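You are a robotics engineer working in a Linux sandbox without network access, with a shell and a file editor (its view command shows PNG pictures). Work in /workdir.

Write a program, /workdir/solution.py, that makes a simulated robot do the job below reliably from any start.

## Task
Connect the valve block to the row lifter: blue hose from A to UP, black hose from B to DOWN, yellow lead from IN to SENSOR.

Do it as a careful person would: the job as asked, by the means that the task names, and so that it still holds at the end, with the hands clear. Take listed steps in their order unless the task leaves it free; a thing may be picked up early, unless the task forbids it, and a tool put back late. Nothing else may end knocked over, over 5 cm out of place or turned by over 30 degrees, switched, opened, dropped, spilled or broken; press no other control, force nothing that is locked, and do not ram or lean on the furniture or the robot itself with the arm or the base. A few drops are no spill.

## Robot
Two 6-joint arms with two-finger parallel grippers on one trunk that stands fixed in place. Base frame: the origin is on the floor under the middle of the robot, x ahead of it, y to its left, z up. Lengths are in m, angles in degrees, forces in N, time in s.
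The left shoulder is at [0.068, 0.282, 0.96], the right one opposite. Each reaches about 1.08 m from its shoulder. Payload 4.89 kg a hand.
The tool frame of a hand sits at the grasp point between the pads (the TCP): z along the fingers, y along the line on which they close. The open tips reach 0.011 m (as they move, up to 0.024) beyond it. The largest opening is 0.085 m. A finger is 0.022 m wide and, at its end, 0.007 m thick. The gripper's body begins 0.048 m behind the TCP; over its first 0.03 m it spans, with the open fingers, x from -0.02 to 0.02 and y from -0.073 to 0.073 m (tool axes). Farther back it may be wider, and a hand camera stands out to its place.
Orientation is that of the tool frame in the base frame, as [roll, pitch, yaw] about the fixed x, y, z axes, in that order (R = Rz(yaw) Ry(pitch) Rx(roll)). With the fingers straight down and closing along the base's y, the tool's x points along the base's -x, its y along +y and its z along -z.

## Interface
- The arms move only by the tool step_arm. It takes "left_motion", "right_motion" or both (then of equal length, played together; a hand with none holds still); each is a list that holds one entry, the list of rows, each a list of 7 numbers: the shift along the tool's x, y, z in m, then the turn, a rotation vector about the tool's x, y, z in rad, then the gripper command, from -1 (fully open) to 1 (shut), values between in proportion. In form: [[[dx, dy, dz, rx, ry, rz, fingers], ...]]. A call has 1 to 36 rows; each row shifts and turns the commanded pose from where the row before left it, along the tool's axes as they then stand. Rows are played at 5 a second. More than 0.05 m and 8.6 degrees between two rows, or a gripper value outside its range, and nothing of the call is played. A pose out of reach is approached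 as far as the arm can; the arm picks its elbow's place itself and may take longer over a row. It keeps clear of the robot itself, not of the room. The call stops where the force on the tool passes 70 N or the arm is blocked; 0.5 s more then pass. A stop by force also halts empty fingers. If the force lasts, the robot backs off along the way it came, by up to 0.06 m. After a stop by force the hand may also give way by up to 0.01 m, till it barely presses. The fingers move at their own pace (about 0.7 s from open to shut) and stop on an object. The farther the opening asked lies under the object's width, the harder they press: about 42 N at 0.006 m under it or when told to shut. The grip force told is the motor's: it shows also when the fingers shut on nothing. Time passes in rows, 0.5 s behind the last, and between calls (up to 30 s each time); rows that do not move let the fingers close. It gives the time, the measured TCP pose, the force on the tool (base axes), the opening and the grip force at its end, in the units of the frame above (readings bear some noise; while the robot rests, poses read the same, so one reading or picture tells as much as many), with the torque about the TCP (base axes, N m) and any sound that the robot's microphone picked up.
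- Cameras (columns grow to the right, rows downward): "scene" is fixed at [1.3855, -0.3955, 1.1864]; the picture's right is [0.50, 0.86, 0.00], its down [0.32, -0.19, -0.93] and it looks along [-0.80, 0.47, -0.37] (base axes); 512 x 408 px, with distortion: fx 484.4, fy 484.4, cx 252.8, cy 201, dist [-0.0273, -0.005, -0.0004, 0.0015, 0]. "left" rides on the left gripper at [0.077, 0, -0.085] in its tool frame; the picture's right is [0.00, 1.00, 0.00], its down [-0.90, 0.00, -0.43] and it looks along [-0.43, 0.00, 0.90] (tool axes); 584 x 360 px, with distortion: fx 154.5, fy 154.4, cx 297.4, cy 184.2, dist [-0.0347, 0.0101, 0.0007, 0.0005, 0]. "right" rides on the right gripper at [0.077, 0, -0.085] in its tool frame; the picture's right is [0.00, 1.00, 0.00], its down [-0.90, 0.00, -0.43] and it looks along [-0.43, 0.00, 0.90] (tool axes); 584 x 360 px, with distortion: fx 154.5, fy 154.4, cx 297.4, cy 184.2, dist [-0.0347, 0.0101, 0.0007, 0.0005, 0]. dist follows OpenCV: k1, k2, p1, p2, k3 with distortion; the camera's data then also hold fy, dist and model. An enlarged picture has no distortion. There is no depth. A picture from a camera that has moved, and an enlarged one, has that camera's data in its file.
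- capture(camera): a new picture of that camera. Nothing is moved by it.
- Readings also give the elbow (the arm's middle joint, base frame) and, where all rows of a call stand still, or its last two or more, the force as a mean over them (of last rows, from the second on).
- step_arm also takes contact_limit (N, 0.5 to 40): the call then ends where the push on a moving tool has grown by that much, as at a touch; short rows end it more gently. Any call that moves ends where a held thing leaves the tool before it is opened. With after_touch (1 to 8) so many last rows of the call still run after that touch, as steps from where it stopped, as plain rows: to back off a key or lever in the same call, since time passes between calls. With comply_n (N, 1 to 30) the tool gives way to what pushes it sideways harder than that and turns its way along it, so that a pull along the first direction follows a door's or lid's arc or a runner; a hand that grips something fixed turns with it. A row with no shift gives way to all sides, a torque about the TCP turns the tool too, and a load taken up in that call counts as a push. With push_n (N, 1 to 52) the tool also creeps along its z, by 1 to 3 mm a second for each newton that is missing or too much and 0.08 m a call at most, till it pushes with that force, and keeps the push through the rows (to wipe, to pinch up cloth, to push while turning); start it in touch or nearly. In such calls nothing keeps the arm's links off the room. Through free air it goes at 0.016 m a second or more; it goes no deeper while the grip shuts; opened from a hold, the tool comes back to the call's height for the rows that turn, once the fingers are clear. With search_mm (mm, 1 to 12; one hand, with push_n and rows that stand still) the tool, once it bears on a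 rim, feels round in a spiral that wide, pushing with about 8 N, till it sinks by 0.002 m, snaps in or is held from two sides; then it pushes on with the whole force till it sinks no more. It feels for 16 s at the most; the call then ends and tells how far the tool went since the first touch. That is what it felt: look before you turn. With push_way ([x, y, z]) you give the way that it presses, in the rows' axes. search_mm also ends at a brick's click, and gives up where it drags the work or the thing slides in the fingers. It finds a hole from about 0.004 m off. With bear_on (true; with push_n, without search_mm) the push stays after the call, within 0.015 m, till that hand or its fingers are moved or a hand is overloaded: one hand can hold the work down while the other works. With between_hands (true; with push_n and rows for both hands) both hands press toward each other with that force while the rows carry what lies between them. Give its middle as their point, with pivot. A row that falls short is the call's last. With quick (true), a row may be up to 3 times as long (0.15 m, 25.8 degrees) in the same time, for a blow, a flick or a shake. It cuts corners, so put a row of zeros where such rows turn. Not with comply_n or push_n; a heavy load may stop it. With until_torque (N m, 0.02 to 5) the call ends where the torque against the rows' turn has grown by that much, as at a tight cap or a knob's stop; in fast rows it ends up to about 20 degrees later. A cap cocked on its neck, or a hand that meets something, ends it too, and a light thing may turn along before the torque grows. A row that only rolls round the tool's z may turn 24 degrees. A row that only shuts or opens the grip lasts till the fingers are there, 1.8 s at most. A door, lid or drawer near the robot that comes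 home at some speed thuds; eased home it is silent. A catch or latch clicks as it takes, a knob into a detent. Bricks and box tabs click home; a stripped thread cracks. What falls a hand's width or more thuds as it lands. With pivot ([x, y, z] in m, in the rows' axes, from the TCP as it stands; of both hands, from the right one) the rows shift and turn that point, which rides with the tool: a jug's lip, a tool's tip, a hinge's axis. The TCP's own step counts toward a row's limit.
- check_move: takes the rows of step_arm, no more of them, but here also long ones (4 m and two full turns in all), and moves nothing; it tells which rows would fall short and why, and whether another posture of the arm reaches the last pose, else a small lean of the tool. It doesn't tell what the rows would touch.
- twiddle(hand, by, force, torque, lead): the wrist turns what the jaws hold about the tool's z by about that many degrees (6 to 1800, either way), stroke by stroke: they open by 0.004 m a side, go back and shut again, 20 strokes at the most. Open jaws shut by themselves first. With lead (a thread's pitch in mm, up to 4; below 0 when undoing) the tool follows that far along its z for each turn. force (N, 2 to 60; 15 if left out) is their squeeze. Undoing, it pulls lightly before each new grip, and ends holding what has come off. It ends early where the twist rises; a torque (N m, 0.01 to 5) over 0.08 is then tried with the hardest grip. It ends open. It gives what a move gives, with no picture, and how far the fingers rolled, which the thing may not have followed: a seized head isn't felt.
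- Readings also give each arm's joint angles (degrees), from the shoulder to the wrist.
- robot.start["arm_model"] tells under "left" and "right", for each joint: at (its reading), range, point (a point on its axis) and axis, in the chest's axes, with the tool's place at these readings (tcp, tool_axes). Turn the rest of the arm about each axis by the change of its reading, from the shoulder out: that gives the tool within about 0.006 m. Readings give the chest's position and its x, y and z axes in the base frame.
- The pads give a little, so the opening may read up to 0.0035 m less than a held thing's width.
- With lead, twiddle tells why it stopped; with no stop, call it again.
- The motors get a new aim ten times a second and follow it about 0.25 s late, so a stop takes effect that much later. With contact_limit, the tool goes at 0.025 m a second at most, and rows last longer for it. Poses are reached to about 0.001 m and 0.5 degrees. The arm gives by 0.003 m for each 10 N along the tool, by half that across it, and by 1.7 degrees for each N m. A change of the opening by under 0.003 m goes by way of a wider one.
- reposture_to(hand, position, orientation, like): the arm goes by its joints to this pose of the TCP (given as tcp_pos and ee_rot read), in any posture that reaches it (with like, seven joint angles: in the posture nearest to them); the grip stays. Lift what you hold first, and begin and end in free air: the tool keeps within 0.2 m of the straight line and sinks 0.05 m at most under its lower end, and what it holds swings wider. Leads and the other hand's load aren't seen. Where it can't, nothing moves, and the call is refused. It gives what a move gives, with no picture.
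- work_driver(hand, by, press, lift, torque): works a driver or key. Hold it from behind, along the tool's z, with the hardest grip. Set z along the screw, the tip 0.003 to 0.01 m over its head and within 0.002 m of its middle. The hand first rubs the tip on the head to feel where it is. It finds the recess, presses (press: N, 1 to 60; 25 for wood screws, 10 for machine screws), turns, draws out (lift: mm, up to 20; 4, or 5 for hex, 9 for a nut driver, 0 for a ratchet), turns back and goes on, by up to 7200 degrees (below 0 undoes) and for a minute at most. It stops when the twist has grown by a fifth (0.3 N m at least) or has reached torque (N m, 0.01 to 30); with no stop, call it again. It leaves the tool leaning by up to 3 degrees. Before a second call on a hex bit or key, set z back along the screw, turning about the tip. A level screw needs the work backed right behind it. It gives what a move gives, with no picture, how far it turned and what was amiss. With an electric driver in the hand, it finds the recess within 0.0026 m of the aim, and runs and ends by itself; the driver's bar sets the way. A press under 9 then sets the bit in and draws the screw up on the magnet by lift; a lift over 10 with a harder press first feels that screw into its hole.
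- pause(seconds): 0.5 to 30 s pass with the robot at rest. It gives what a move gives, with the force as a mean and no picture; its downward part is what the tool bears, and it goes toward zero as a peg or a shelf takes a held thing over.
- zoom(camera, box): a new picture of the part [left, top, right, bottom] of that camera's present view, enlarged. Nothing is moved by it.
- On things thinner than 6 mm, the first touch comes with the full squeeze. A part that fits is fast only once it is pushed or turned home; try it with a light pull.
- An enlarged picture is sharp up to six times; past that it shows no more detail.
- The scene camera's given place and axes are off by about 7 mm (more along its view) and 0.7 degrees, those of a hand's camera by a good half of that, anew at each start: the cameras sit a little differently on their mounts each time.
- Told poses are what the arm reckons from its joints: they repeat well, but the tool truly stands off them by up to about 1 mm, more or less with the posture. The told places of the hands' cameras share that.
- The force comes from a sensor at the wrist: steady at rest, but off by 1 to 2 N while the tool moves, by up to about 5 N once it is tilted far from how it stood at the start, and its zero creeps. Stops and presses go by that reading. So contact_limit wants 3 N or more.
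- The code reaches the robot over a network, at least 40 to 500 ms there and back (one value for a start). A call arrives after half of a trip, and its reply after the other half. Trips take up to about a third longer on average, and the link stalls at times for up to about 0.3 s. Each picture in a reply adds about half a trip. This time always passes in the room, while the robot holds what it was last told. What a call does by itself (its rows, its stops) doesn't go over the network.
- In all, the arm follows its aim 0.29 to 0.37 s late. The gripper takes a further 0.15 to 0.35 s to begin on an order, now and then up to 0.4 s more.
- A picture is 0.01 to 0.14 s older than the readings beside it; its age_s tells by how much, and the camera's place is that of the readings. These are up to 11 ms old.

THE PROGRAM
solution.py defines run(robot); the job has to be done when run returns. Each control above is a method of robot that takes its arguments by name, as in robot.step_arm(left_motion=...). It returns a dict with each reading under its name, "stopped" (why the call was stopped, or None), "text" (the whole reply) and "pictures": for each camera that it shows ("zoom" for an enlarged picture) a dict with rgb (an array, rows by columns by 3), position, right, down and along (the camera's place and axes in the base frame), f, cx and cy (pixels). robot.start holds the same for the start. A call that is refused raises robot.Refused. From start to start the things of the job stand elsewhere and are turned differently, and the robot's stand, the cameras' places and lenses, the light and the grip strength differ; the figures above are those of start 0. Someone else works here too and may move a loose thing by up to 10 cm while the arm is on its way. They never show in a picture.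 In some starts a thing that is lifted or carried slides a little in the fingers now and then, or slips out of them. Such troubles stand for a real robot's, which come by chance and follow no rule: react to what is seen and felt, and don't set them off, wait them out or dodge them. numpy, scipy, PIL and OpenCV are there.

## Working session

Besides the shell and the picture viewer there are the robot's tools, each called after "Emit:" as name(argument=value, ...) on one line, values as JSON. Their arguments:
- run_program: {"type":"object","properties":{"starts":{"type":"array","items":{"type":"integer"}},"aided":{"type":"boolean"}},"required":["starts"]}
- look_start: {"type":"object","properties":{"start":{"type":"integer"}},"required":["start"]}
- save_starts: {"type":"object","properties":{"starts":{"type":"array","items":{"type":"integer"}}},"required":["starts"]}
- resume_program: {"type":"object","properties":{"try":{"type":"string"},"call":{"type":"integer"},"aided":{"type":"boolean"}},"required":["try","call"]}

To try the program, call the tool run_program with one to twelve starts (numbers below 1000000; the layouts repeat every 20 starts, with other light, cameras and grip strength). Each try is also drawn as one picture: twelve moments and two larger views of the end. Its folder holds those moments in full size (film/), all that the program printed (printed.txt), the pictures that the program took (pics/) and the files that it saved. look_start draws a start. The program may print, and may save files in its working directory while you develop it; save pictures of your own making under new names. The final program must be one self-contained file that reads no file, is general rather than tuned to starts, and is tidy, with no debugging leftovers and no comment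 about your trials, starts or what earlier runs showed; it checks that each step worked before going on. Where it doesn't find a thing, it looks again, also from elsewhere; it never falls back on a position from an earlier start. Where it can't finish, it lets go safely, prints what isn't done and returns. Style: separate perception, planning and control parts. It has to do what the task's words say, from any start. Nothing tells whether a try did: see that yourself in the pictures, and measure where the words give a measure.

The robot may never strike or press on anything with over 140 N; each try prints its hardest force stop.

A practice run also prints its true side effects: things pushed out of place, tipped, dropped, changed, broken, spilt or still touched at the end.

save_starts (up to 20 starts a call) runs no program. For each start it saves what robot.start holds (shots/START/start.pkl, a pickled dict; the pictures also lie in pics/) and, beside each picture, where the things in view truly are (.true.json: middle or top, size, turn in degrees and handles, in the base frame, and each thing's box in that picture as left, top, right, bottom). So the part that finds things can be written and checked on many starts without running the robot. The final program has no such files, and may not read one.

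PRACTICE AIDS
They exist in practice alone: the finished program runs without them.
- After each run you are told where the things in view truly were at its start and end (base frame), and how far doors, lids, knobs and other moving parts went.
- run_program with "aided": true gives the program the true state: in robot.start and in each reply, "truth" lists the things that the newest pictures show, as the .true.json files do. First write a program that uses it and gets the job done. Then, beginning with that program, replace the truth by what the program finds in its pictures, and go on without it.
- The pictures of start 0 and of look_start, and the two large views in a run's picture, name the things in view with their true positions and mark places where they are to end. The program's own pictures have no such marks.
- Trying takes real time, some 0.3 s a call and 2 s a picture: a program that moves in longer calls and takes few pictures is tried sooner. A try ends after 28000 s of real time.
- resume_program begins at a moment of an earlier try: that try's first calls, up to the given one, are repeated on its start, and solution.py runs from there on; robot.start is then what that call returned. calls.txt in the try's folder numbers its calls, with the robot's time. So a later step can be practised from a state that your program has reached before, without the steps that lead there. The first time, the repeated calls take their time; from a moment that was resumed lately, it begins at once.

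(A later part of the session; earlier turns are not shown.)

```bash
cd /workdir; cat src/21_plan.py src/30_hand.py
```

```text
TILTS = (15.0, 22.0, 8.0, 30.0, 38.0)
STAND_OFF = PIN_LENGTH + 0.012       # from the face to the body's front, before a push
RELEASE_OPENING = 0.03


def gripper_points(gap):
    """Points on the outside of the gripper and its camera, in the tool's frame."""
    tip, pad = fingertip_reach(gap), gap / 2
    finger = [(FINGER_HALF_WIDTH, pad, tip), (FINGER_HALF_WIDTH, pad + FINGER_THICKNESS, tip),
              (0.008, pad + 0.015, tip - 0.008), (FINGER_HALF_WIDTH, pad + FINGER_THICKNESS, tip - 0.02),
              (0.008, pad + 0.017, tip - 0.028), (0.0195, pad + 0.017, tip - 0.04), (0.0195, pad, tip - 0.04),
              (0.0135, pad + 0.034, tip - 0.047), (0.0135, pad / 2 + 0.052, -0.044), (0.0135, 0.07, -0.06),
              (0.0135, 0.068, -0.078), (0.02, 0.03, -0.048), (0.02, 0.0, -0.048)]
    body = [(x, y, z) for x, y in ((0.04, 0.0), (0.03, 0.03), (0.0, 0.045)) for z in (-0.078, -0.11, -0.15)]
    body += [(0.075, 0.02, -0.078), (0.075, 0.02, -0.12)]
    mirrored = [(side * x, other * y, z) for x, y, z in finger + body for side in (1, -1) for other in (1, -1)]
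    return np.array(mirrored + [(0.102, y, z) for y in (-0.016, 0.016) for z in (-0.08, -0.11)])


def clearance(site, filled_ports, tool, gap):
    """How far the gripper keeps from the blocks, the chart and the plugs that sit in ports."""
    points = tool.to_world(gripper_points(gap))
    seated = [box_distance(port.to_local(points), (-0.045, -0.009, -0.009), (0.0, 0.009, 0.009)) for port in filled_ports]
    return float(np.min([block_distance(site, points), *seated]))


def tool_for_corner(corner, heading, tilt, gap):
    """The tool pose that has the rear edge of its fingertips, the lowest one, at a point."""
    tool = Frame.tool(corner, heading, tilt)
    return tool.shifted(-tool.axes @ [FINGER_HALF_WIDTH, 0.0, fingertip_reach(gap)])


def tool_on_plug(site, plug, tilt, twist=0.0, set_back=0.0):
    """The tool pose that holds a plug's body with the fingers clear of its front and of the
    bench. With a twist the plug turns into line as they close."""
    length = 2 * FINGER_HALF_WIDTH * np.cos(np.radians(tilt))
    middle = plug.to_world([-0.004 - set_back - length / 2, 0.0, 0.0])
    sink = min(0.006 + 0.006 * np.sin(np.radians(tilt)), site.height(middle) - 0.0015)
    heading = plug.heading + twist
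    return tool_for_corner(middle - length / 2 * direction(heading) - sink * UP, heading, tilt, 2 * BODY_CORNER)


def tool_at_port(port, held, depth):
    """The tool pose that holds a plug (given in the tool's frame) in line with a port, with
    the front of its body at a depth behind the face."""
    lean = np.degrees(np.arctan2(held.axes[2, 0], -held.axes[0, 0]))
    skew = np.degrees(np.arcsin(held.axes[1, 0]))
    tool = Frame.tool(port.to_world([depth, 0.0, 0.0]), port.heading - skew, lean)
    return tool.shifted(-tool.axes @ held.origin)


def can_insert(arm, site, filled_ports, port, held):
    seated, before = tool_at_port(port, held, 0.0), tool_at_port(port, held, -STAND_OFF)
    return (clearance(site, filled_ports, seated, RELEASE_OPENING) > -0.001
            and all(arm.reaches(tool) for tool in (tool_at_port(port, held, 0.006), before.shifted(0.09 * UP))))


def can_serve(arm, site, port):
    """Whether an arm can push a plug into a port at all."""
    return any(can_insert(arm, site, [], port, tool_on_plug(site, port, tilt).inverse() @ port) for tilt in TILTS)


def clutter_under(clutter, tool, opening, margin):
    """How many points of the clutter lie under or between the fingertips."""
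    heading, _ = heading_and_tilt(tool)
    local = Frame.level(tool.to_world([0.0, 0.0, fingertip_reach(opening)]), heading).to_local(clutter)
    return int(np.count_nonzero((np.abs(local[:, 0]) < FINGER_HALF_WIDTH + 0.001 + margin)
                                & (np.abs(local[:, 1]) < opening / 2 + FINGER_THICKNESS + margin)))


@dataclass(frozen=True)
class Grasp:
    tilt: float
    twist: float
    set_back: float
    opening: float

    def tool(self, site, plug):
        return tool_on_plug(site, plug, self.tilt, self.twist, self.set_back)


def plan_grasp(arm, site, filled_ports, plug, clutter, port):
    """The best grasp of a lying plug with which the arm can also push it into the port, or None."""
    options = []
    for tilt, twist, set_back, play in product(TILTS, (0.0, 12.0, -12.0, 24.0, -24.0), (0.0, 0.005), (0.008, 0.004)):
        width = 2 * BODY_CORNER + 2 * FINGER_HALF_WIDTH * abs(np.sin(np.radians(twist)))
        grasp = Grasp(tilt, twist, set_back, width + 2 * play)
        tool = grasp.tool(site, plug)
        room = min(clearance(site, filled_ports, tool.shifted(rise * UP), grasp.opening) for rise in (0, 0.015, 0.03, 0.05))
        if room > 0.002 and clutter_under(clutter, tool, grasp.opening, 0.001) < 4:
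            cost = (abs(tilt - TILTS[0]) / 10 + abs(twist) / 10 + set_back / 0.004 + (0.008 - play) / 0.006
                    + max(0.008 - room, 0) / 0.002 + clutter_under(clutter, tool, grasp.opening, 0.007) / 60)
            options.append((cost, grasp, tool))
    for _, grasp, tool in sorted(options, key=lambda option: option[0]):
        held = tool_on_plug(site, plug, grasp.tilt, 0.0, grasp.set_back).inverse() @ plug
        if (arm.reaches(tool) and arm.reaches(tool.shifted(0.13 * UP))
                and can_insert(arm, site, filled_ports, port, held)):
            return grasp
    return None


CABLE_OPENING = 0.018


def plan_pull(arm, site, filled_ports, plug, path, clutter, port):
    """How to draw a plug that can't be grasped to a better place by its cable: the tool poses
    from the grip to the end of the pull, or None. The plug trails along the cable's path."""
    if not path:
        return None
    line = np.array([frame.origin for frame in path])
    spread = np.linalg.norm(clutter[:, None, :2] - line[None, :, :2], axis=-1).min(axis=1, initial=1.0)
    foreign = clutter[spread > 0.005]
    ahead = [Frame.level(path[-1].to_world([-0.005 * count, 0, 0]), path[-1].heading) for count in range(1, 40)]
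    track = path + ahead

    def trailing(steps):
        boot = track[steps - 1]
        return Frame.level(site.at_height(boot.to_world([BODY_LENGTH + BOOT_LENGTH, 0, 0]), BODY_FLAT), boot.heading)

    lengths = [steps for steps in (10, 14, 18, 24, 30) if plan_grasp(arm, site, filled_ports, trailing(steps), foreign, port)]
    steps = (lengths or [14])[0] + 2
    for index, tilt, twist in product(range(2, len(path)), (5.0, 18.0, 30.0), (0.0, 20.0, -20.0)):
        tools = [tool_for_corner(site.at_height(frame.to_world([-FINGER_HALF_WIDTH, 0, 0]), 0.0), frame.heading + twist,
                                 tilt, 2 * CABLE_RADIUS) for frame in track[index:index + steps + 1:2]]
        pull = [tools[0]] + [tool.shifted(0.012 * UP) for tool in tools]
        if (clutter_under(foreign, pull[0], CABLE_OPENING, 0.002) < 4
                and all(clearance(site, filled_ports, tool, CABLE_OPENING) > 0.003 for tool in pull)
                and all(arm.reaches(tool) for tool in (pull[0], pull[0].shifted(0.13 * UP), pull[-1]))):
            return pull
    return None


def plan_view(hand, site, target, heading, height):
    """A tool pose from which the camera looks down on a point, as steeply as the arm's reach allows."""
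    outward = heading_of(target - hand.arm.base)
    for back, tilt, facing in product((0.0, 0.05, 0.1, 0.15, 0.22), (0.0, 15.0, 30.0), (heading, outward)):
        tool = hand.camera_at(site.at_height(target - back * direction(outward), height), facing, tilt)
        sight = (tool @ hand.mount).to_local(target)
        if (-0.65 < sight[1] / sight[2] < 0.0 and clearance(site, [], tool, FULL_OPENING) > 0.012
                and hand.arm.reaches(tool)):
            return tool
    return None


def calibration_views(hand, block):
    """Tool poses that see a block's holes from well-spread sides."""
    for side, rise, distance, tilt in ((0, 38, 0.24, 36), (35, 42, 0.22, 22), (-35, 42, 0.22, 22), (0, 55, 0.21, 0)):
        for more in (0.0, 0.04, 0.08):
            away = -direction(block.heading + side) * np.cos(np.radians(rise)) + UP * np.sin(np.radians(rise))
            tool = hand.camera_at(block.origin + (distance + more) * away, block.heading + side, tilt)
            if hand.arm.reaches(tool):
                yield tool
                break


# ======================================================================================
# Control
# ======================================================================================

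class Hand:
    """One arm with its gripper and camera. It keeps track of the commanded pose, from which
    the robot counts every row."""
    MAX_ROWS = 36
    SETTLING_ROWS = 2

    def __init__(self, robot, side):
        self.robot, self.side = robot, side
        self.arm = Arm(robot.start, side)
        self.reply = robot.start
        self.aim = self.tool
        self.opening = FULL_OPENING
        self.lens = robot.start["pictures"][side]
        self.mount = self.tool.inverse() @ Picture.from_reply(self.lens, np.zeros(6)).told
        self.mount_error = np.zeros(6)

    @property
    def tool(self):
        """The measured pose."""
        turn = Rotation.from_euler("xyz", self.reply[f"{self.side}_ee_rot"], degrees=True)
        return Frame(np.array(self.reply[f"{self.side}_tcp_pos"]), turn.as_matrix())

    @property
    def gap(self):
        return self.reply[f"{self.side}_finger_gap"]

    @property
    def force(self):
        return np.array(self.reply[f"{self.side}_wrist_force"])

    def heard_click(self):
        return any(word in str(self.reply.get("heard", "")) for word in ("snap", "click"))

    def row(self, change=(0.0,) * 6):
        return [float(value) for value in change] + [float(np.clip(1 - 2 * self.opening / FULL_OPENING, -1, 1))]

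    def play(self, rows, **options):
        """Plays rows; returns whether they all ran."""
        for first in range(0, len(rows), self.MAX_ROWS):
            motion = {f"{self.side}_motion": [rows[first:first + self.MAX_ROWS]]}
            self.reply = self.robot.step_arm(**motion, **options)
            if self.reply["stopped"]:
                self.aim = self.tool
                return False
        return True

    def way(self, start, goal, step):
        """Poses on the straight way from a start to a goal, at most a step and a row's turn apart."""
        first, last = [np.array([*pose.origin, self.arm.unwound(heading_and_tilt(pose)[0], pose.origin),
                                 heading_and_tilt(pose)[1]]) for pose in (start, goal)]
        count = max(np.linalg.norm((last - first)[:3]) / step, np.linalg.norm((last - first)[3:]) / 7.0, 1)
        return [Frame.tool(values[:3], *values[3:]) for values in np.linspace(first, last, int(np.ceil(count)) + 1)[1:]]

    def move(self, *goals, step=0.04, **options):
        """Goes through the goals on straight lines; returns whether nothing stopped it."""
        rows = []
        for goal in goals:
            for pose in self.way(self.aim, goal, step):
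                change = self.aim.inverse() @ pose
                rows.append(self.row([*change.origin, *Rotation.from_matrix(change.axes).as_rotvec()]))
                self.aim = pose
        return self.play(rows + [self.row()] * self.SETTLING_ROWS, **options)

    def travel(self, *goals, step=0.04):
        """A move through free air, which has to arrive."""
        ran = self.move(*goals, step=step)
        miss = np.linalg.norm(self.tool.origin - goals[-1].origin)
        if miss > 0.0012:
            self.aim = self.tool
        if not ran or miss > 0.01:
            raise Trouble(f"the {self.side} hand did not arrive: {self.reply['stopped'] or 'out of reach'}")

    def set_opening(self, opening):
        self.opening = opening
        self.play([self.row()])

    def look(self, points):
        """An enlarged picture that holds the points, as far as the camera's view does."""
        local = (self.tool @ self.mount).nudged(self.mount_error).to_local(points).reshape(-1, 3)
        flat = local[:, :2] / np.maximum(local[:, 2:], 0.01)
        pixels = flat * self.lens["f"] + [self.lens["cx"], self.lens["cy"]]
        return self.zoom(pixels.min(axis=0), pixels.max(axis=0))

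    def zoom(self, low, high):
        """An enlarged picture that holds a box of the camera's view."""
        size = np.array(self.lens["rgb"].shape[1::-1])
        low, high = np.clip([low, high], 0, size)
        half = size / 2 * max(np.max((high - low) / size), 1 / 6)
        middle = np.clip((low + high) / 2, half, size - half)
        box = [int(round(value)) for value in (*(middle - half), *(middle + half))]
        return Picture.from_reply(self.robot.zoom(camera=self.side, box=box)["pictures"]["zoom"], self.mount_error)

    def camera_at(self, position, heading, tilt):
        """The tool pose that puts the camera at a position."""
        tool = Frame.tool(position, heading, tilt)
        return tool.shifted(-tool.axes @ self.mount.origin)
```

```bash
cd /workdir; cat src/31_job.py; cat d_log.py build.sh ld.py mont.py
```

```text
class Job:
    """The steps of the job. Each raises Trouble where its check fails."""
    ATTEMPTS = 8
    SAFE_HEIGHT = 0.135           # of the TCP over the bench: the fingers pass over the blocks
    CARRY_HEIGHT = 0.075          # of a carried plug: the fingers pass over the seated ones
    SEARCH_HEIGHT = 1.08          # of the TCP over the floor, while the bench is unknown
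    LYING_MATCH, HELD_MATCH = 0.25, 0.22

    def __init__(self, robot):
        self.hands = (Hand(robot, "right"), Hand(robot, "left"))
        self.hand = self.hands[0]
        self.sites = {}           # by the side of the hand that measured them
        self.filled = set()       # names of the ports that hold their plug

    @property
    def site(self):
        return self.sites[self.hand.side]

    @property
    def filled_ports(self):
        return [self.site.ports[name] for name in self.filled]

    # -- Getting about -----------------------------------------------------------------

    def rise(self):
        """Lifts the hand straight up until it may pass over the blocks."""
        lack = self.SAFE_HEIGHT - self.site.height(self.hand.aim.origin) if self.hand.side in self.sites else 0.0
        if lack > 0.002:
            self.hand.travel(self.hand.aim.shifted(lack * UP), step=0.025)

    def go_to(self, tool):
        """Brings the empty hand to a pose by way of the safe height."""
        self.rise()
        lack = max(self.SAFE_HEIGHT - self.site.height(tool.origin), 0.0)
        self.hand.travel(*([tool.shifted(lack * UP)] if lack > 0.002 else []), tool)

    @staticmethod
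    def park(hand):
        """Takes a hand up and back, out of the other's way."""
        inward = -np.sign(hand.arm.base[1])
        above = Frame.tool(hand.arm.base + [0.42, inward * 0.2, 0.2], 0.0, 0.0)
        hand.travel(Frame.tool(hand.arm.base + [0.34, inward * 0.14, 0.46], 0.0, 0.0)) if hand.aim.origin[2] > 0.99 \
            else hand.travel(above, Frame.tool(hand.arm.base + [0.34, inward * 0.14, 0.46], 0.0, 0.0))

    def change_hands(self):
        site = self.site
        entry = site.bench.to_world([-0.2, 0.0, 0.33])
        self.rise()
        self.hand.travel(Frame.tool(entry, heading_of(entry - self.hand.arm.base), 0.0))
        self.park(self.hand)
        self.hand = self.hands[self.hand is self.hands[0]]
        self.hand.travel(Frame.tool(entry, heading_of(entry - self.hand.arm.base), 0.0))
        if self.hand.side not in self.sites:
            self.measure_site(site.blocks, site.port_indices)

    # -- The blocks --------------------------------------------------------------------

    def survey(self):
        self.park(self.hands[1])
        self.measure_site(self.search_blocks())

    def search_blocks(self):
        """Looks round until both blocks are found."""
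        blocks = []

        def viewpoints():
            for x, y, heading in ((0.5, -0.1, 45), (0.62, -0.12, 90), (0.45, -0.05, 0), (0.45, 0.05, -45), (0.45, -0.3, 20)):
                yield Frame.tool([x, y, self.SEARCH_HEIGHT], heading, 10.0)
                for sideways in (-0.16, 0.16) if blocks else ():
                    place = blocks[0].to_world([-0.2, sideways, 0.0])
                    yield Frame.tool([place[0], place[1], self.SEARCH_HEIGHT], blocks[0].heading, 15.0)

        size = np.array(self.hand.lens["rgb"].shape[1::-1])
        for tool in filter(self.hand.arm.reaches, viewpoints()):
            self.hand.travel(tool)
            for left in (0.25, 0.04, 0.46):
                for block in find_blocks(self.hand.zoom(size * [left, 0.17], size * [left + 0.5, 0.67])):
                    if all(np.linalg.norm(block.origin - other.origin) > 0.1 for other in blocks):
                        blocks.append(block)
                if len(blocks) == 2:
                    return blocks
        raise Trouble("the two blocks were not found")

    def measure_site(self, blocks, port_indices=None):
        """Measures the ports from close by, and with them how the camera sits on the hand."""
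        outline = face_points(grid([-0.095, 0.095], [-0.045, 0.05]))
        sightings = []
        for round_number in range(3):
            for block in blocks:
                for tool in calibration_views(self.hand, block.shifted(0.015 * round_number * UP)):
                    self.hand.travel(tool)
                    sightings += sight_holes(self.hand.look(block.to_world(outline)), blocks)
            counts = [sum(sighting[1] == index for sighting in sightings) for index in range(len(blocks))]
            if min(counts) >= 5 and sum(counts) >= 14:
                mount_error, measured, misfit = adjust_blocks_and_mount(sightings, blocks)
                port_indices = port_indices or read_port_names(sightings)
                if misfit < 0.0006 and port_indices:
                    self.hand.mount_error = mount_error
                    self.sites[self.hand.side] = Site(measured, port_indices)
                    return
        raise Trouble("the ports could not be measured and their labels read")

    # -- Finding a plug ----------------------------------------------------------------

    def look_down(self, target, heading, height, reach):
        """A picture of the bench within a reach (along and across the heading) of a point, or None."""
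        tool = plan_view(self.hand, self.site, target, heading, height)
        if tool is None:
            return None
        self.go_to(tool)
        if self.hand.opening < FULL_OPENING:
            self.hand.set_opening(FULL_OPENING)
        corners = [(along * reach[0], across * reach[1], 0.0) for along in (-1, 1) for across in (-1, 1)]
        return self.hand.look(Frame.level(self.site.at_height(target, 0.0), heading_and_tilt(tool)[0]).to_world(corners))

    def inspect(self, colour, rough):
        """Looks at a plug from close above. Returns the picture and the plug's frame, or None."""
        middle = rough.to_world([-BODY_LENGTH / 2, 0.0, 0.0])
        picture = self.look_down(middle, self.site.bench.heading, 0.225, (0.055, 0.08))
        for guess in find_plugs(picture, self.site, colour, self.filled_ports) if picture else ():
            match, plug = fit_plug([(picture, ROOM)], colour, guess, [0.002, 0.002, 0.002, 0.12, 0.06, 0.08],
                                   [0.005, 0.005, 0.002, 0.2, 0.1, 0.2])
            if match > self.LYING_MATCH:
                return picture, plug
        return None

    def locate(self, colour, port):
        """Finds the loose plug of a colour that lies nearest to a port."""
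        bench = self.site.bench
        near = np.sign(bench.to_local(port.origin)[1])
        far_plugs = []
        for depth, along in ((-0.15, 0.22 * near), (-0.12, 0.4 * near), (-0.15, 0.0), (-0.06, 0.15 * near),
                             (-0.15, -0.25 * near), (-0.28, 0.2 * near)):
            picture = self.look_down(bench.to_world([depth, along, 0.0]), bench.heading, 0.33, (0.16, 0.24))
            for rough in find_plugs(picture, self.site, colour, self.filled_ports) if picture else ():
                if bench.to_local(rough.origin)[1] * near < -0.04:
                    far_plugs.append(rough)
                elif found := self.inspect(colour, rough):
                    return found
        for rough in far_plugs:
            if found := self.inspect(colour, rough):
                return found
        raise Trouble(f"no loose {colour} plug was found")

    # -- Picking up --------------------------------------------------------------------

    @staticmethod
    def around(plug, margin=0.006):
        """The corners of a box round a plug."""
        size = BODY_CORNER + margin
        return plug.to_world(list(product((-BODY_LENGTH - BOOT_LENGTH - margin, PIN_LENGTH + margin), (-size, size), (-size, size))))

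    def lower_onto(self, tool):
        """Lowers the open fingers by feel; the bench may stop them just short."""
        if not self.hand.move(tool, step=0.004, contact_limit=4.0):
            short = np.linalg.norm(self.hand.tool.origin - tool.origin)
            if short > 0.003:
                raise Trouble(f"the fingers met something {short * 1000:.0f} mm before the grasp")
            self.hand.move(self.hand.aim.shifted(0.001 * UP))

    def close_on_plug(self):
        self.hand.set_opening(0.0)
        if not 2 * BODY_FLAT - 0.002 < self.hand.gap < 2 * BODY_CORNER + 0.0012:
            raise Trouble(f"the fingers closed to {self.hand.gap * 1000:.1f} mm, which is not a plug's width")

    def pick_up(self, colour, picture, plug, grasp):
        """Grasps a lying plug. Returns its frame in the tool's."""
        hand, site = self.hand, self.site
        hand.opening = grasp.opening
        self.go_to(grasp.tool(site, plug).shifted(0.028 * UP))
        close = hand.look(self.around(plug))
        match, seen = fit_plug([(close, ROOM)], colour, plug, [0.002, 0.002, 0.001, 0.05, 0.04, 0.04],
                               [0.004, 0.004, 0.002, 0.15, 0.1, 0.1])
        if match < self.LYING_MATCH:
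            raise Trouble(f"the {colour} plug is no longer where it was seen")
        self.lower_onto(grasp.tool(site, seen))
        self.close_on_plug()
        rise = hand.tool.origin - grasp.tool(site, seen).origin
        return tool_on_plug(site, seen, grasp.tilt, 0.0, grasp.set_back).shifted(rise[2] * UP).inverse() @ seen

    def pull_free(self, colour, plug, port):
        """Draws a plug that can't be grasped where it lies to a better place, by its cable."""
        hand, site = self.hand, self.site
        picture = self.look_down(plug.to_world([-0.09, 0.0, 0.0]), site.bench.heading, 0.26, (0.13, 0.17))
        pull = picture and plan_pull(hand.arm, site, self.filled_ports, plug, trace_cable(picture, site, plug, colour),
                                     find_clutter(picture, site, plug, colour), port)
        if not pull:
            raise Trouble(f"neither the {colour} plug nor its cable can be grasped")
        hand.opening = CABLE_OPENING
        self.go_to(pull[0].shifted(0.02 * UP))
        hand.move(pull[0].shifted(-0.003 * UP), step=0.002, contact_limit=3.5)
        hand.move(hand.aim.shifted(0.0005 * UP))
        hand.set_opening(0.0)
        if not 0.0012 < hand.gap < 2 * CABLE_RADIUS + 0.003:
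            raise Trouble(f"the fingers closed to {hand.gap * 1000:.1f} mm, which is not a cable's width")
        hand.move(*pull[1:], step=0.005, contact_limit=5.0)
        hand.set_opening(CABLE_OPENING)

    # -- Plugging in -------------------------------------------------------------------

    def carry(self, port, held):
        """Brings a held plug in line before a port, over the other leads."""
        hand, site = self.hand, self.site
        start, goal = hand.aim, tool_at_port(port, held, -STAND_OFF)
        for height in (self.CARRY_HEIGHT, self.SAFE_HEIGHT):
            lifted, over = (tool.shifted((height - site.height(tool.to_world(held.origin))) * UP) for tool in (start, goal))
            if all(clearance(site, [], tool, 2 * BODY_CORNER) > 0.004 and block_distance(site, self.around(tool @ held, 0.0)).min() > 0.004
                   for tool in hand.way(lifted, over, 0.01)):
                break
        hand.travel(lifted, over, goal, step=0.015)

    def see_held(self, colour, held):
        """Measures how the plug sits in the fingers now."""
        hand = self.hand
        if not 2 * BODY_FLAT - 0.002 < hand.gap < 2 * BODY_CORNER + 0.0012:
            raise Trouble(f"the {colour} plug has left the fingers")
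        picture = hand.look(self.around(hand.tool @ held, 0.01))
        views = [(picture, picture.told @ hand.mount.inverse())]
        rolled = np.radians(30.0) if hand.gap < BODY_FLAT + BODY_CORNER else 0.0
        lean = np.degrees(np.arctan2(held.axes[2, 0], -held.axes[0, 0]))
        guess = Frame(held.origin * [1, 0, 1], Frame.tool(np.zeros(3), 0.0, lean).axes.T).nudged([0, 0, 0, rolled, 0, 0])
        match, seen = max((fit_plug(views, colour, guess, np.array([0.002, 0.001, 0.0015, 0.1, 0.06, 0.015]) * [wide, 1, wide, 1, wide, 1],
                                    [0.012, 0.002, 0.012, 0.3, 0.4, 0.025]) for wide in (1, 3)), key=lambda fit: fit[0])
        if match < self.HELD_MATCH:
            raise Trouble(f"the {colour} plug was not made out in the fingers")
        return seen

    def push_home(self, port):
        """Pushes the held plug into the port, feeling for the hole if need be. Returns whether it clicked."""
        hand = self.hand
        way = [float(value) for value in hand.aim.axes.T @ port.axes[:, 0]]
        hand.play([hand.row()] * 3, push_n=16.0, search_mm=5.0, push_way=way)
        hand.aim = hand.tool
        return hand.heard_click()

    def insert(self, colour, port, held):
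        """Lines the held plug up by sight and pushes it in till it clicks."""
        hand, site = self.hand, self.site
        for _ in range(3):
            held = self.see_held(colour, held)
            if not can_insert(hand.arm, site, self.filled_ports, port, held) and not self.may_start(port, held):
                raise Trouble(f"the {colour} plug sits too badly in the fingers")
            hand.travel(tool_at_port(port, held, -PIN_LENGTH - 0.005), step=0.008)
            hand.move(tool_at_port(port, held, -PIN_LENGTH / 2), step=0.002, contact_limit=5.0)
            clicked = self.push_home(port)
            if clicked or port.to_local(hand.tool.to_world(held.origin))[0] > -PIN_LENGTH / 2:
                return clicked
            hand.travel(tool_at_port(port, held, -STAND_OFF), step=0.008)
        raise Trouble(f"the {colour} plug did not go into its port")

    def may_start(self, port, held):
        """Whether a plug that is held too far forward to go home can at least be set into its port."""
        tool = tool_at_port(port, held, -0.005)
        return clearance(self.site, self.filled_ports, tool, RELEASE_OPENING) > 0 and self.hand.arm.reaches(tool)

    def let_go(self):
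        """Opens the fingers a little and draws them off upward."""
        hand = self.hand
        hand.set_opening(RELEASE_OPENING)
        hand.aim = hand.tool
        hand.travel(hand.aim.nudged([0.0, 0.0, -0.03, 0.0, 0.0, 0.0]), step=0.015)

    def see_in_port(self, colour, port):
        """The frame of the plug of a colour that sticks in a port, or None."""
        hand, site = self.hand, self.site
        picture = hand.look(self.around(port.shifted(-0.005 * port.axes[:, 0]), 0.008))
        mask = colour_masks(picture, site.bench)[colour]
        fits = [fit_plug([(picture, ROOM)], colour, port.nudged([-0.003, 0, 0, roll, 0, 0]),
                         [0.004, 0.0006, 0.0008, 0.12, 0.04, 0.02], [0.015, 0.001, 0.0015, 0.4, 0.15, 0.06])
                for roll in (0.0, np.radians(30.0))]
        match, plug = max(fits, key=lambda fit: fit[0])
        core = plug.to_world([[(x, y, 0.004) for x in np.linspace(-0.02, -0.003, 6)] for y in (-0.003, 0.0, 0.003)])
        return plug if match > self.HELD_MATCH and picture.sample(core, mask).mean() > 0.6 else None

    def tilt_for(self, port):
        for tilt in TILTS:
            if can_insert(self.hand.arm, self.site, [], port, tool_on_plug(self.site, port, tilt).inverse() @ port):
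                return tilt
        raise Trouble(f"the {self.hand.side} hand does not reach the port")

    def visit_port(self, colour, port):
        """Goes over a port and looks what sticks in it."""
        self.hand.opening = RELEASE_OPENING + 0.01
        self.go_to(tool_on_plug(self.site, port, self.tilt_for(port)).nudged([0.0, 0.0, -0.035, 0.0, 0.0, 0.0]))
        return self.see_in_port(colour, port)

    def push_again(self, port, plug):
        """Takes hold of a plug that sticks half in its port and pushes it home."""
        tool = tool_on_plug(self.site, plug, self.tilt_for(port), port.heading - plug.heading, 0.002)
        self.hand.travel(tool.nudged([0.0, 0.0, -0.025, 0.0, 0.0, 0.0]))
        self.lower_onto(tool)
        self.close_on_plug()
        return self.push_home(port)

    def put_down(self):
        """Frees the hand after a mishap: what it holds in the air is laid on the bench first."""
        hand, site = self.hand, self.site
        hand.aim = hand.tool
        if hand.opening == 0.0 and hand.gap > 0.003 and site.height(hand.aim.origin) > 0.035:
            depth = site.bench.to_local(hand.aim.origin)[0]
            clear = hand.aim.shifted(min(-0.075 - depth, 0.0) * site.bench.axes[:, 0])
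            hand.move(clear, step=0.005, contact_limit=7.0)
            if np.linalg.norm(hand.tool.origin - clear.origin) < 0.005:
                hand.move(Frame(site.at_height(clear.origin, 0.02), clear.axes), step=0.005, contact_limit=4.0)
        if hand.opening < RELEASE_OPENING:
            hand.set_opening(RELEASE_OPENING)
        self.rise()

    # -- The whole ---------------------------------------------------------------------

    def try_to_connect(self, colour, name, look_first):
        """One go at a port. Returns whether its plug is home."""
        if not can_serve(self.hand.arm, self.site, self.site.ports[name]):
            self.change_hands()
        port = self.site.ports[name]
        stuck = self.visit_port(colour, port) if look_first else None
        if stuck:
            if port.to_local(stuck.origin)[0] > -0.0012:
                return True
            clicked = self.push_again(port, stuck)
        else:
            picture, plug = self.locate(colour, port)
            clutter = find_clutter(picture, self.site, plug, colour)
            grasp = plan_grasp(self.hand.arm, self.site, self.filled_ports, plug, clutter, port)
            if grasp is None:
                other = self.hands[self.hand is self.hands[0]]
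                if plan_grasp(other.arm, self.site, self.filled_ports, plug, clutter, port):
                    self.change_hands()
                else:
                    self.pull_free(colour, plug, port)
                return False
            held = self.pick_up(colour, picture, plug, grasp)
            self.carry(port, held)
            self.touched.add(name)
            clicked = self.insert(colour, port, held)
        self.let_go()
        seated = self.see_in_port(colour, port)
        return clicked and (seated is None or port.to_local(seated.origin)[0] > -0.0025)

    def connect(self, colour, name):
        self.touched = getattr(self, "touched", set())
        for _ in range(self.ATTEMPTS):
            try:
                if self.try_to_connect(colour, name, name in self.touched):
                    self.filled.add(name)
                    return
            except Trouble as trouble:
                print(f"{colour} to {name}: {trouble}")
                self.put_down()

    def withdraw(self):
        if self.hand.side in self.sites:
            self.put_down()
            entry = self.site.bench.to_world([-0.2, 0.0, 0.33])
            self.hand.travel(Frame.tool(entry, heading_of(entry - self.hand.arm.base), 0.0))


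def run(robot):
    job = Job(robot)
    plugs = [(colour, name) for colour, *names in CONNECTIONS for name in names]
    try:
        job.survey()
        for colour, name in plugs:
            job.connect(colour, name)
        job.withdraw()
    except (Trouble, robot.Refused) as trouble:
        print(f"Stopped: {trouble}")
    missing = [f"{colour} to {name}" for colour, name in plugs if name not in job.filled]
    print("Not done: " + ", ".join(missing) if missing else "All six plugs are home.")

# ---- development wrapper ----
import pickle, os, time, traceback, json
_LOG=[]; _PICS=[]; _FITS=[]; _STATE={}
def _log(*a): _LOG.append(' '.join(str(x) for x in a))
def _fmt(f): return f"{np.round(f.origin*1000,1).tolist()} {np.round(Rotation.from_matrix(f.axes).as_euler('xyz',degrees=True),1).tolist()}"
def _pid(p):
    for i,q in enumerate(_PICS):
        if q is p: return i
    _PICS.append(p); return len(_PICS)-1
_fit=fit_plug
def fit_plug(views,colour,guess,spread,doubt):
    import sys
    m,f=_fit(views,colour,guess,spread,doubt)
    fr=sys._getframe(1); who=fr.f_code.co_name
    if who.startswith('<'): who=fr.f_back.f_code.co_name
    _FITS.append((who,colour,_pid(views[0][0]),m,[(x.origin,x.axes) for x in (views[0][1],guess,f)]))
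    _log(f'   fit {who} {colour} pic{_pid(views[0][0])} m={m:.2f}',_fmt(f),'| vs guess',_fmt(guess.inverse()@f)); return m,f
_zoom=Hand.zoom
def _z(self,lo,hi):
    p=_zoom(self,lo,hi); _pid(p); return p
Hand.zoom=_z
_play=Hand.play
def _p(self,rows,**o):
    ok=_play(self,rows,**o); r=self.reply
    ex=[l for l in r['text'].split('\n') if l.startswith(('heard','the '))]
    _log(f"  t={r['t']} {self.side} n={len(rows)} {list(o)} {r[self.side+'_tcp_pos']} ht={np.round(heading_and_tilt(self.tool),1).tolist()} F={r[self.side+'_wrist_force']} gap={self.gap}",(r['stopped'] or '')[:110],ex or '')
    return ok
Hand.play=_p
def _wrap(name):
    f=globals()[name]
    def g(*a,**k):
        r=f(*a,**k)
        if name=='find_plugs': _log('   find',a[2],'pic',_pid(a[0]),[_fmt(x) for x in r])
        elif name=='plan_grasp': _log('   grasp',r,'clutter',len(a[4]))
        elif name=='plan_pull': _log('   pull',r and (_fmt(r[0]),_fmt(r[-1])),'path',len(a[4]))
        elif name=='adjust_blocks_and_mount': _log('   adjust',len(a[0]),np.round(r[0]*1000,1),[_fmt(b) for b in r[1]],round(r[2]*1000,2))
        return r
    globals()[name]=g
for _n in ('find_plugs','plan_grasp','plan_pull','adjust_blocks_and_mount'): _wrap(_n)
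def _wrapm(name):
    f=getattr(Job,name)
    def g(self,*a,**k):
        _STATE['job']=self
        _log(name.upper(),[x for x in a if isinstance(x,(str,bool))])
        try: return f(self,*a,**k)
        except Trouble as t:
            _log('!!',name,t); raise
    setattr(Job,name,g)
for _n in ('survey','try_to_connect','pick_up','pull_free','carry','insert','let_go','put_down','change_hands','push_again','visit_port'): _wrapm(_n)
_run=run
def run(robot):
    t0=time.time()
    try: _run(robot)
    finally:
        job=_STATE.get('job')
        open('log.txt','w').write('\n'.join(_LOG)+f'\nreal {time.time()-t0:.0f}\n')
        pickle.dump(dict(pics=[(p.rgb.astype('u1'),p.told.origin,p.told.axes,p.focal,p.centre,p.mount_error) for p in _PICS],fits=_FITS,
            sites={k:([(b.origin,b.heading) for b in s.blocks],s.port_indices) for k,s in job.sites.items()}),open('log.pkl','wb'))
#!/bin/bash
# usage: build.sh [extra dev file]  -> solution.py ; core.py always
cd /workdir; cat src/*.py > core.py
if [ -n "$1" ]; then cat core.py "$1" > solution.py; else cp core.py solution.py; fi
python3 -c "import ast;ast.parse(open('solution.py').read())"
from core import *
import pickle
from mont import mont
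def load(run):
    d=pickle.load(open(f'runs/{run}/log.pkl','rb'))
    return [(k,Picture(rgb.astype('f4'),Frame(o,a),f,c,d['e'])) for k,rgb,o,a,f,c in d['log']],[Frame.level(o,h) for o,h in d['blocks']]
def bgr(p): return np.ascontiguousarray(p.rgb[:,:,::-1].astype('u1'))
W=Frame(np.zeros(3),np.eye(3))
def draw(im,p,plug,colour,col=(0,0,255),k=1):
    pts,_,w=plug_edges(plug_solids(colour),plug.to_local(p.camera.origin))
    for q in p.project(plug.to_world(pts)): cv2.circle(im,(int(((q[0]+.5)*k-.5)*8),int(((q[1]+.5)*k-.5)*8)),4,col,-1,cv2.LINE_AA,3)
    return im
def truth(s):
    import json
    T={}
    for c in ['scene','left','right']:
        for t in json.load(open(f'shots/{s%20}/pics/000_{c}.true.json'))['things']:
            if 'plug' in t['name']: T[tuple(t['centre'])]=t
    return list(T.values())
import sys,cv2,numpy as np
def mont(files,out,cols=3,rot=False,scale=1.0):
    ims=[cv2.imread(f) if isinstance(f,str) else f for f in files]
    ims=[cv2.resize(i,None,fx=scale,fy=scale,interpolation=cv2.INTER_AREA if scale<1 else cv2.INTER_CUBIC) if scale!=1 else i for i in ims]
    H=max(i.shape[0] for i in ims);W=max(i.shape[1] for i in ims)
    rows=-(-len(ims)//cols)
    M=np.zeros((rows*H,cols*W,3),np.uint8)
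    for k,i in enumerate(ims):
        if rot: i=i[::-1,::-1]
        M[k//cols*H:k//cols*H+i.shape[0],k%cols*W:k%cols*W+i.shape[1]]=i
    cv2.imwrite(out,M)
if __name__=='__main__':
    mont(sys.argv[3:],sys.argv[1],int(sys.argv[2]))
```

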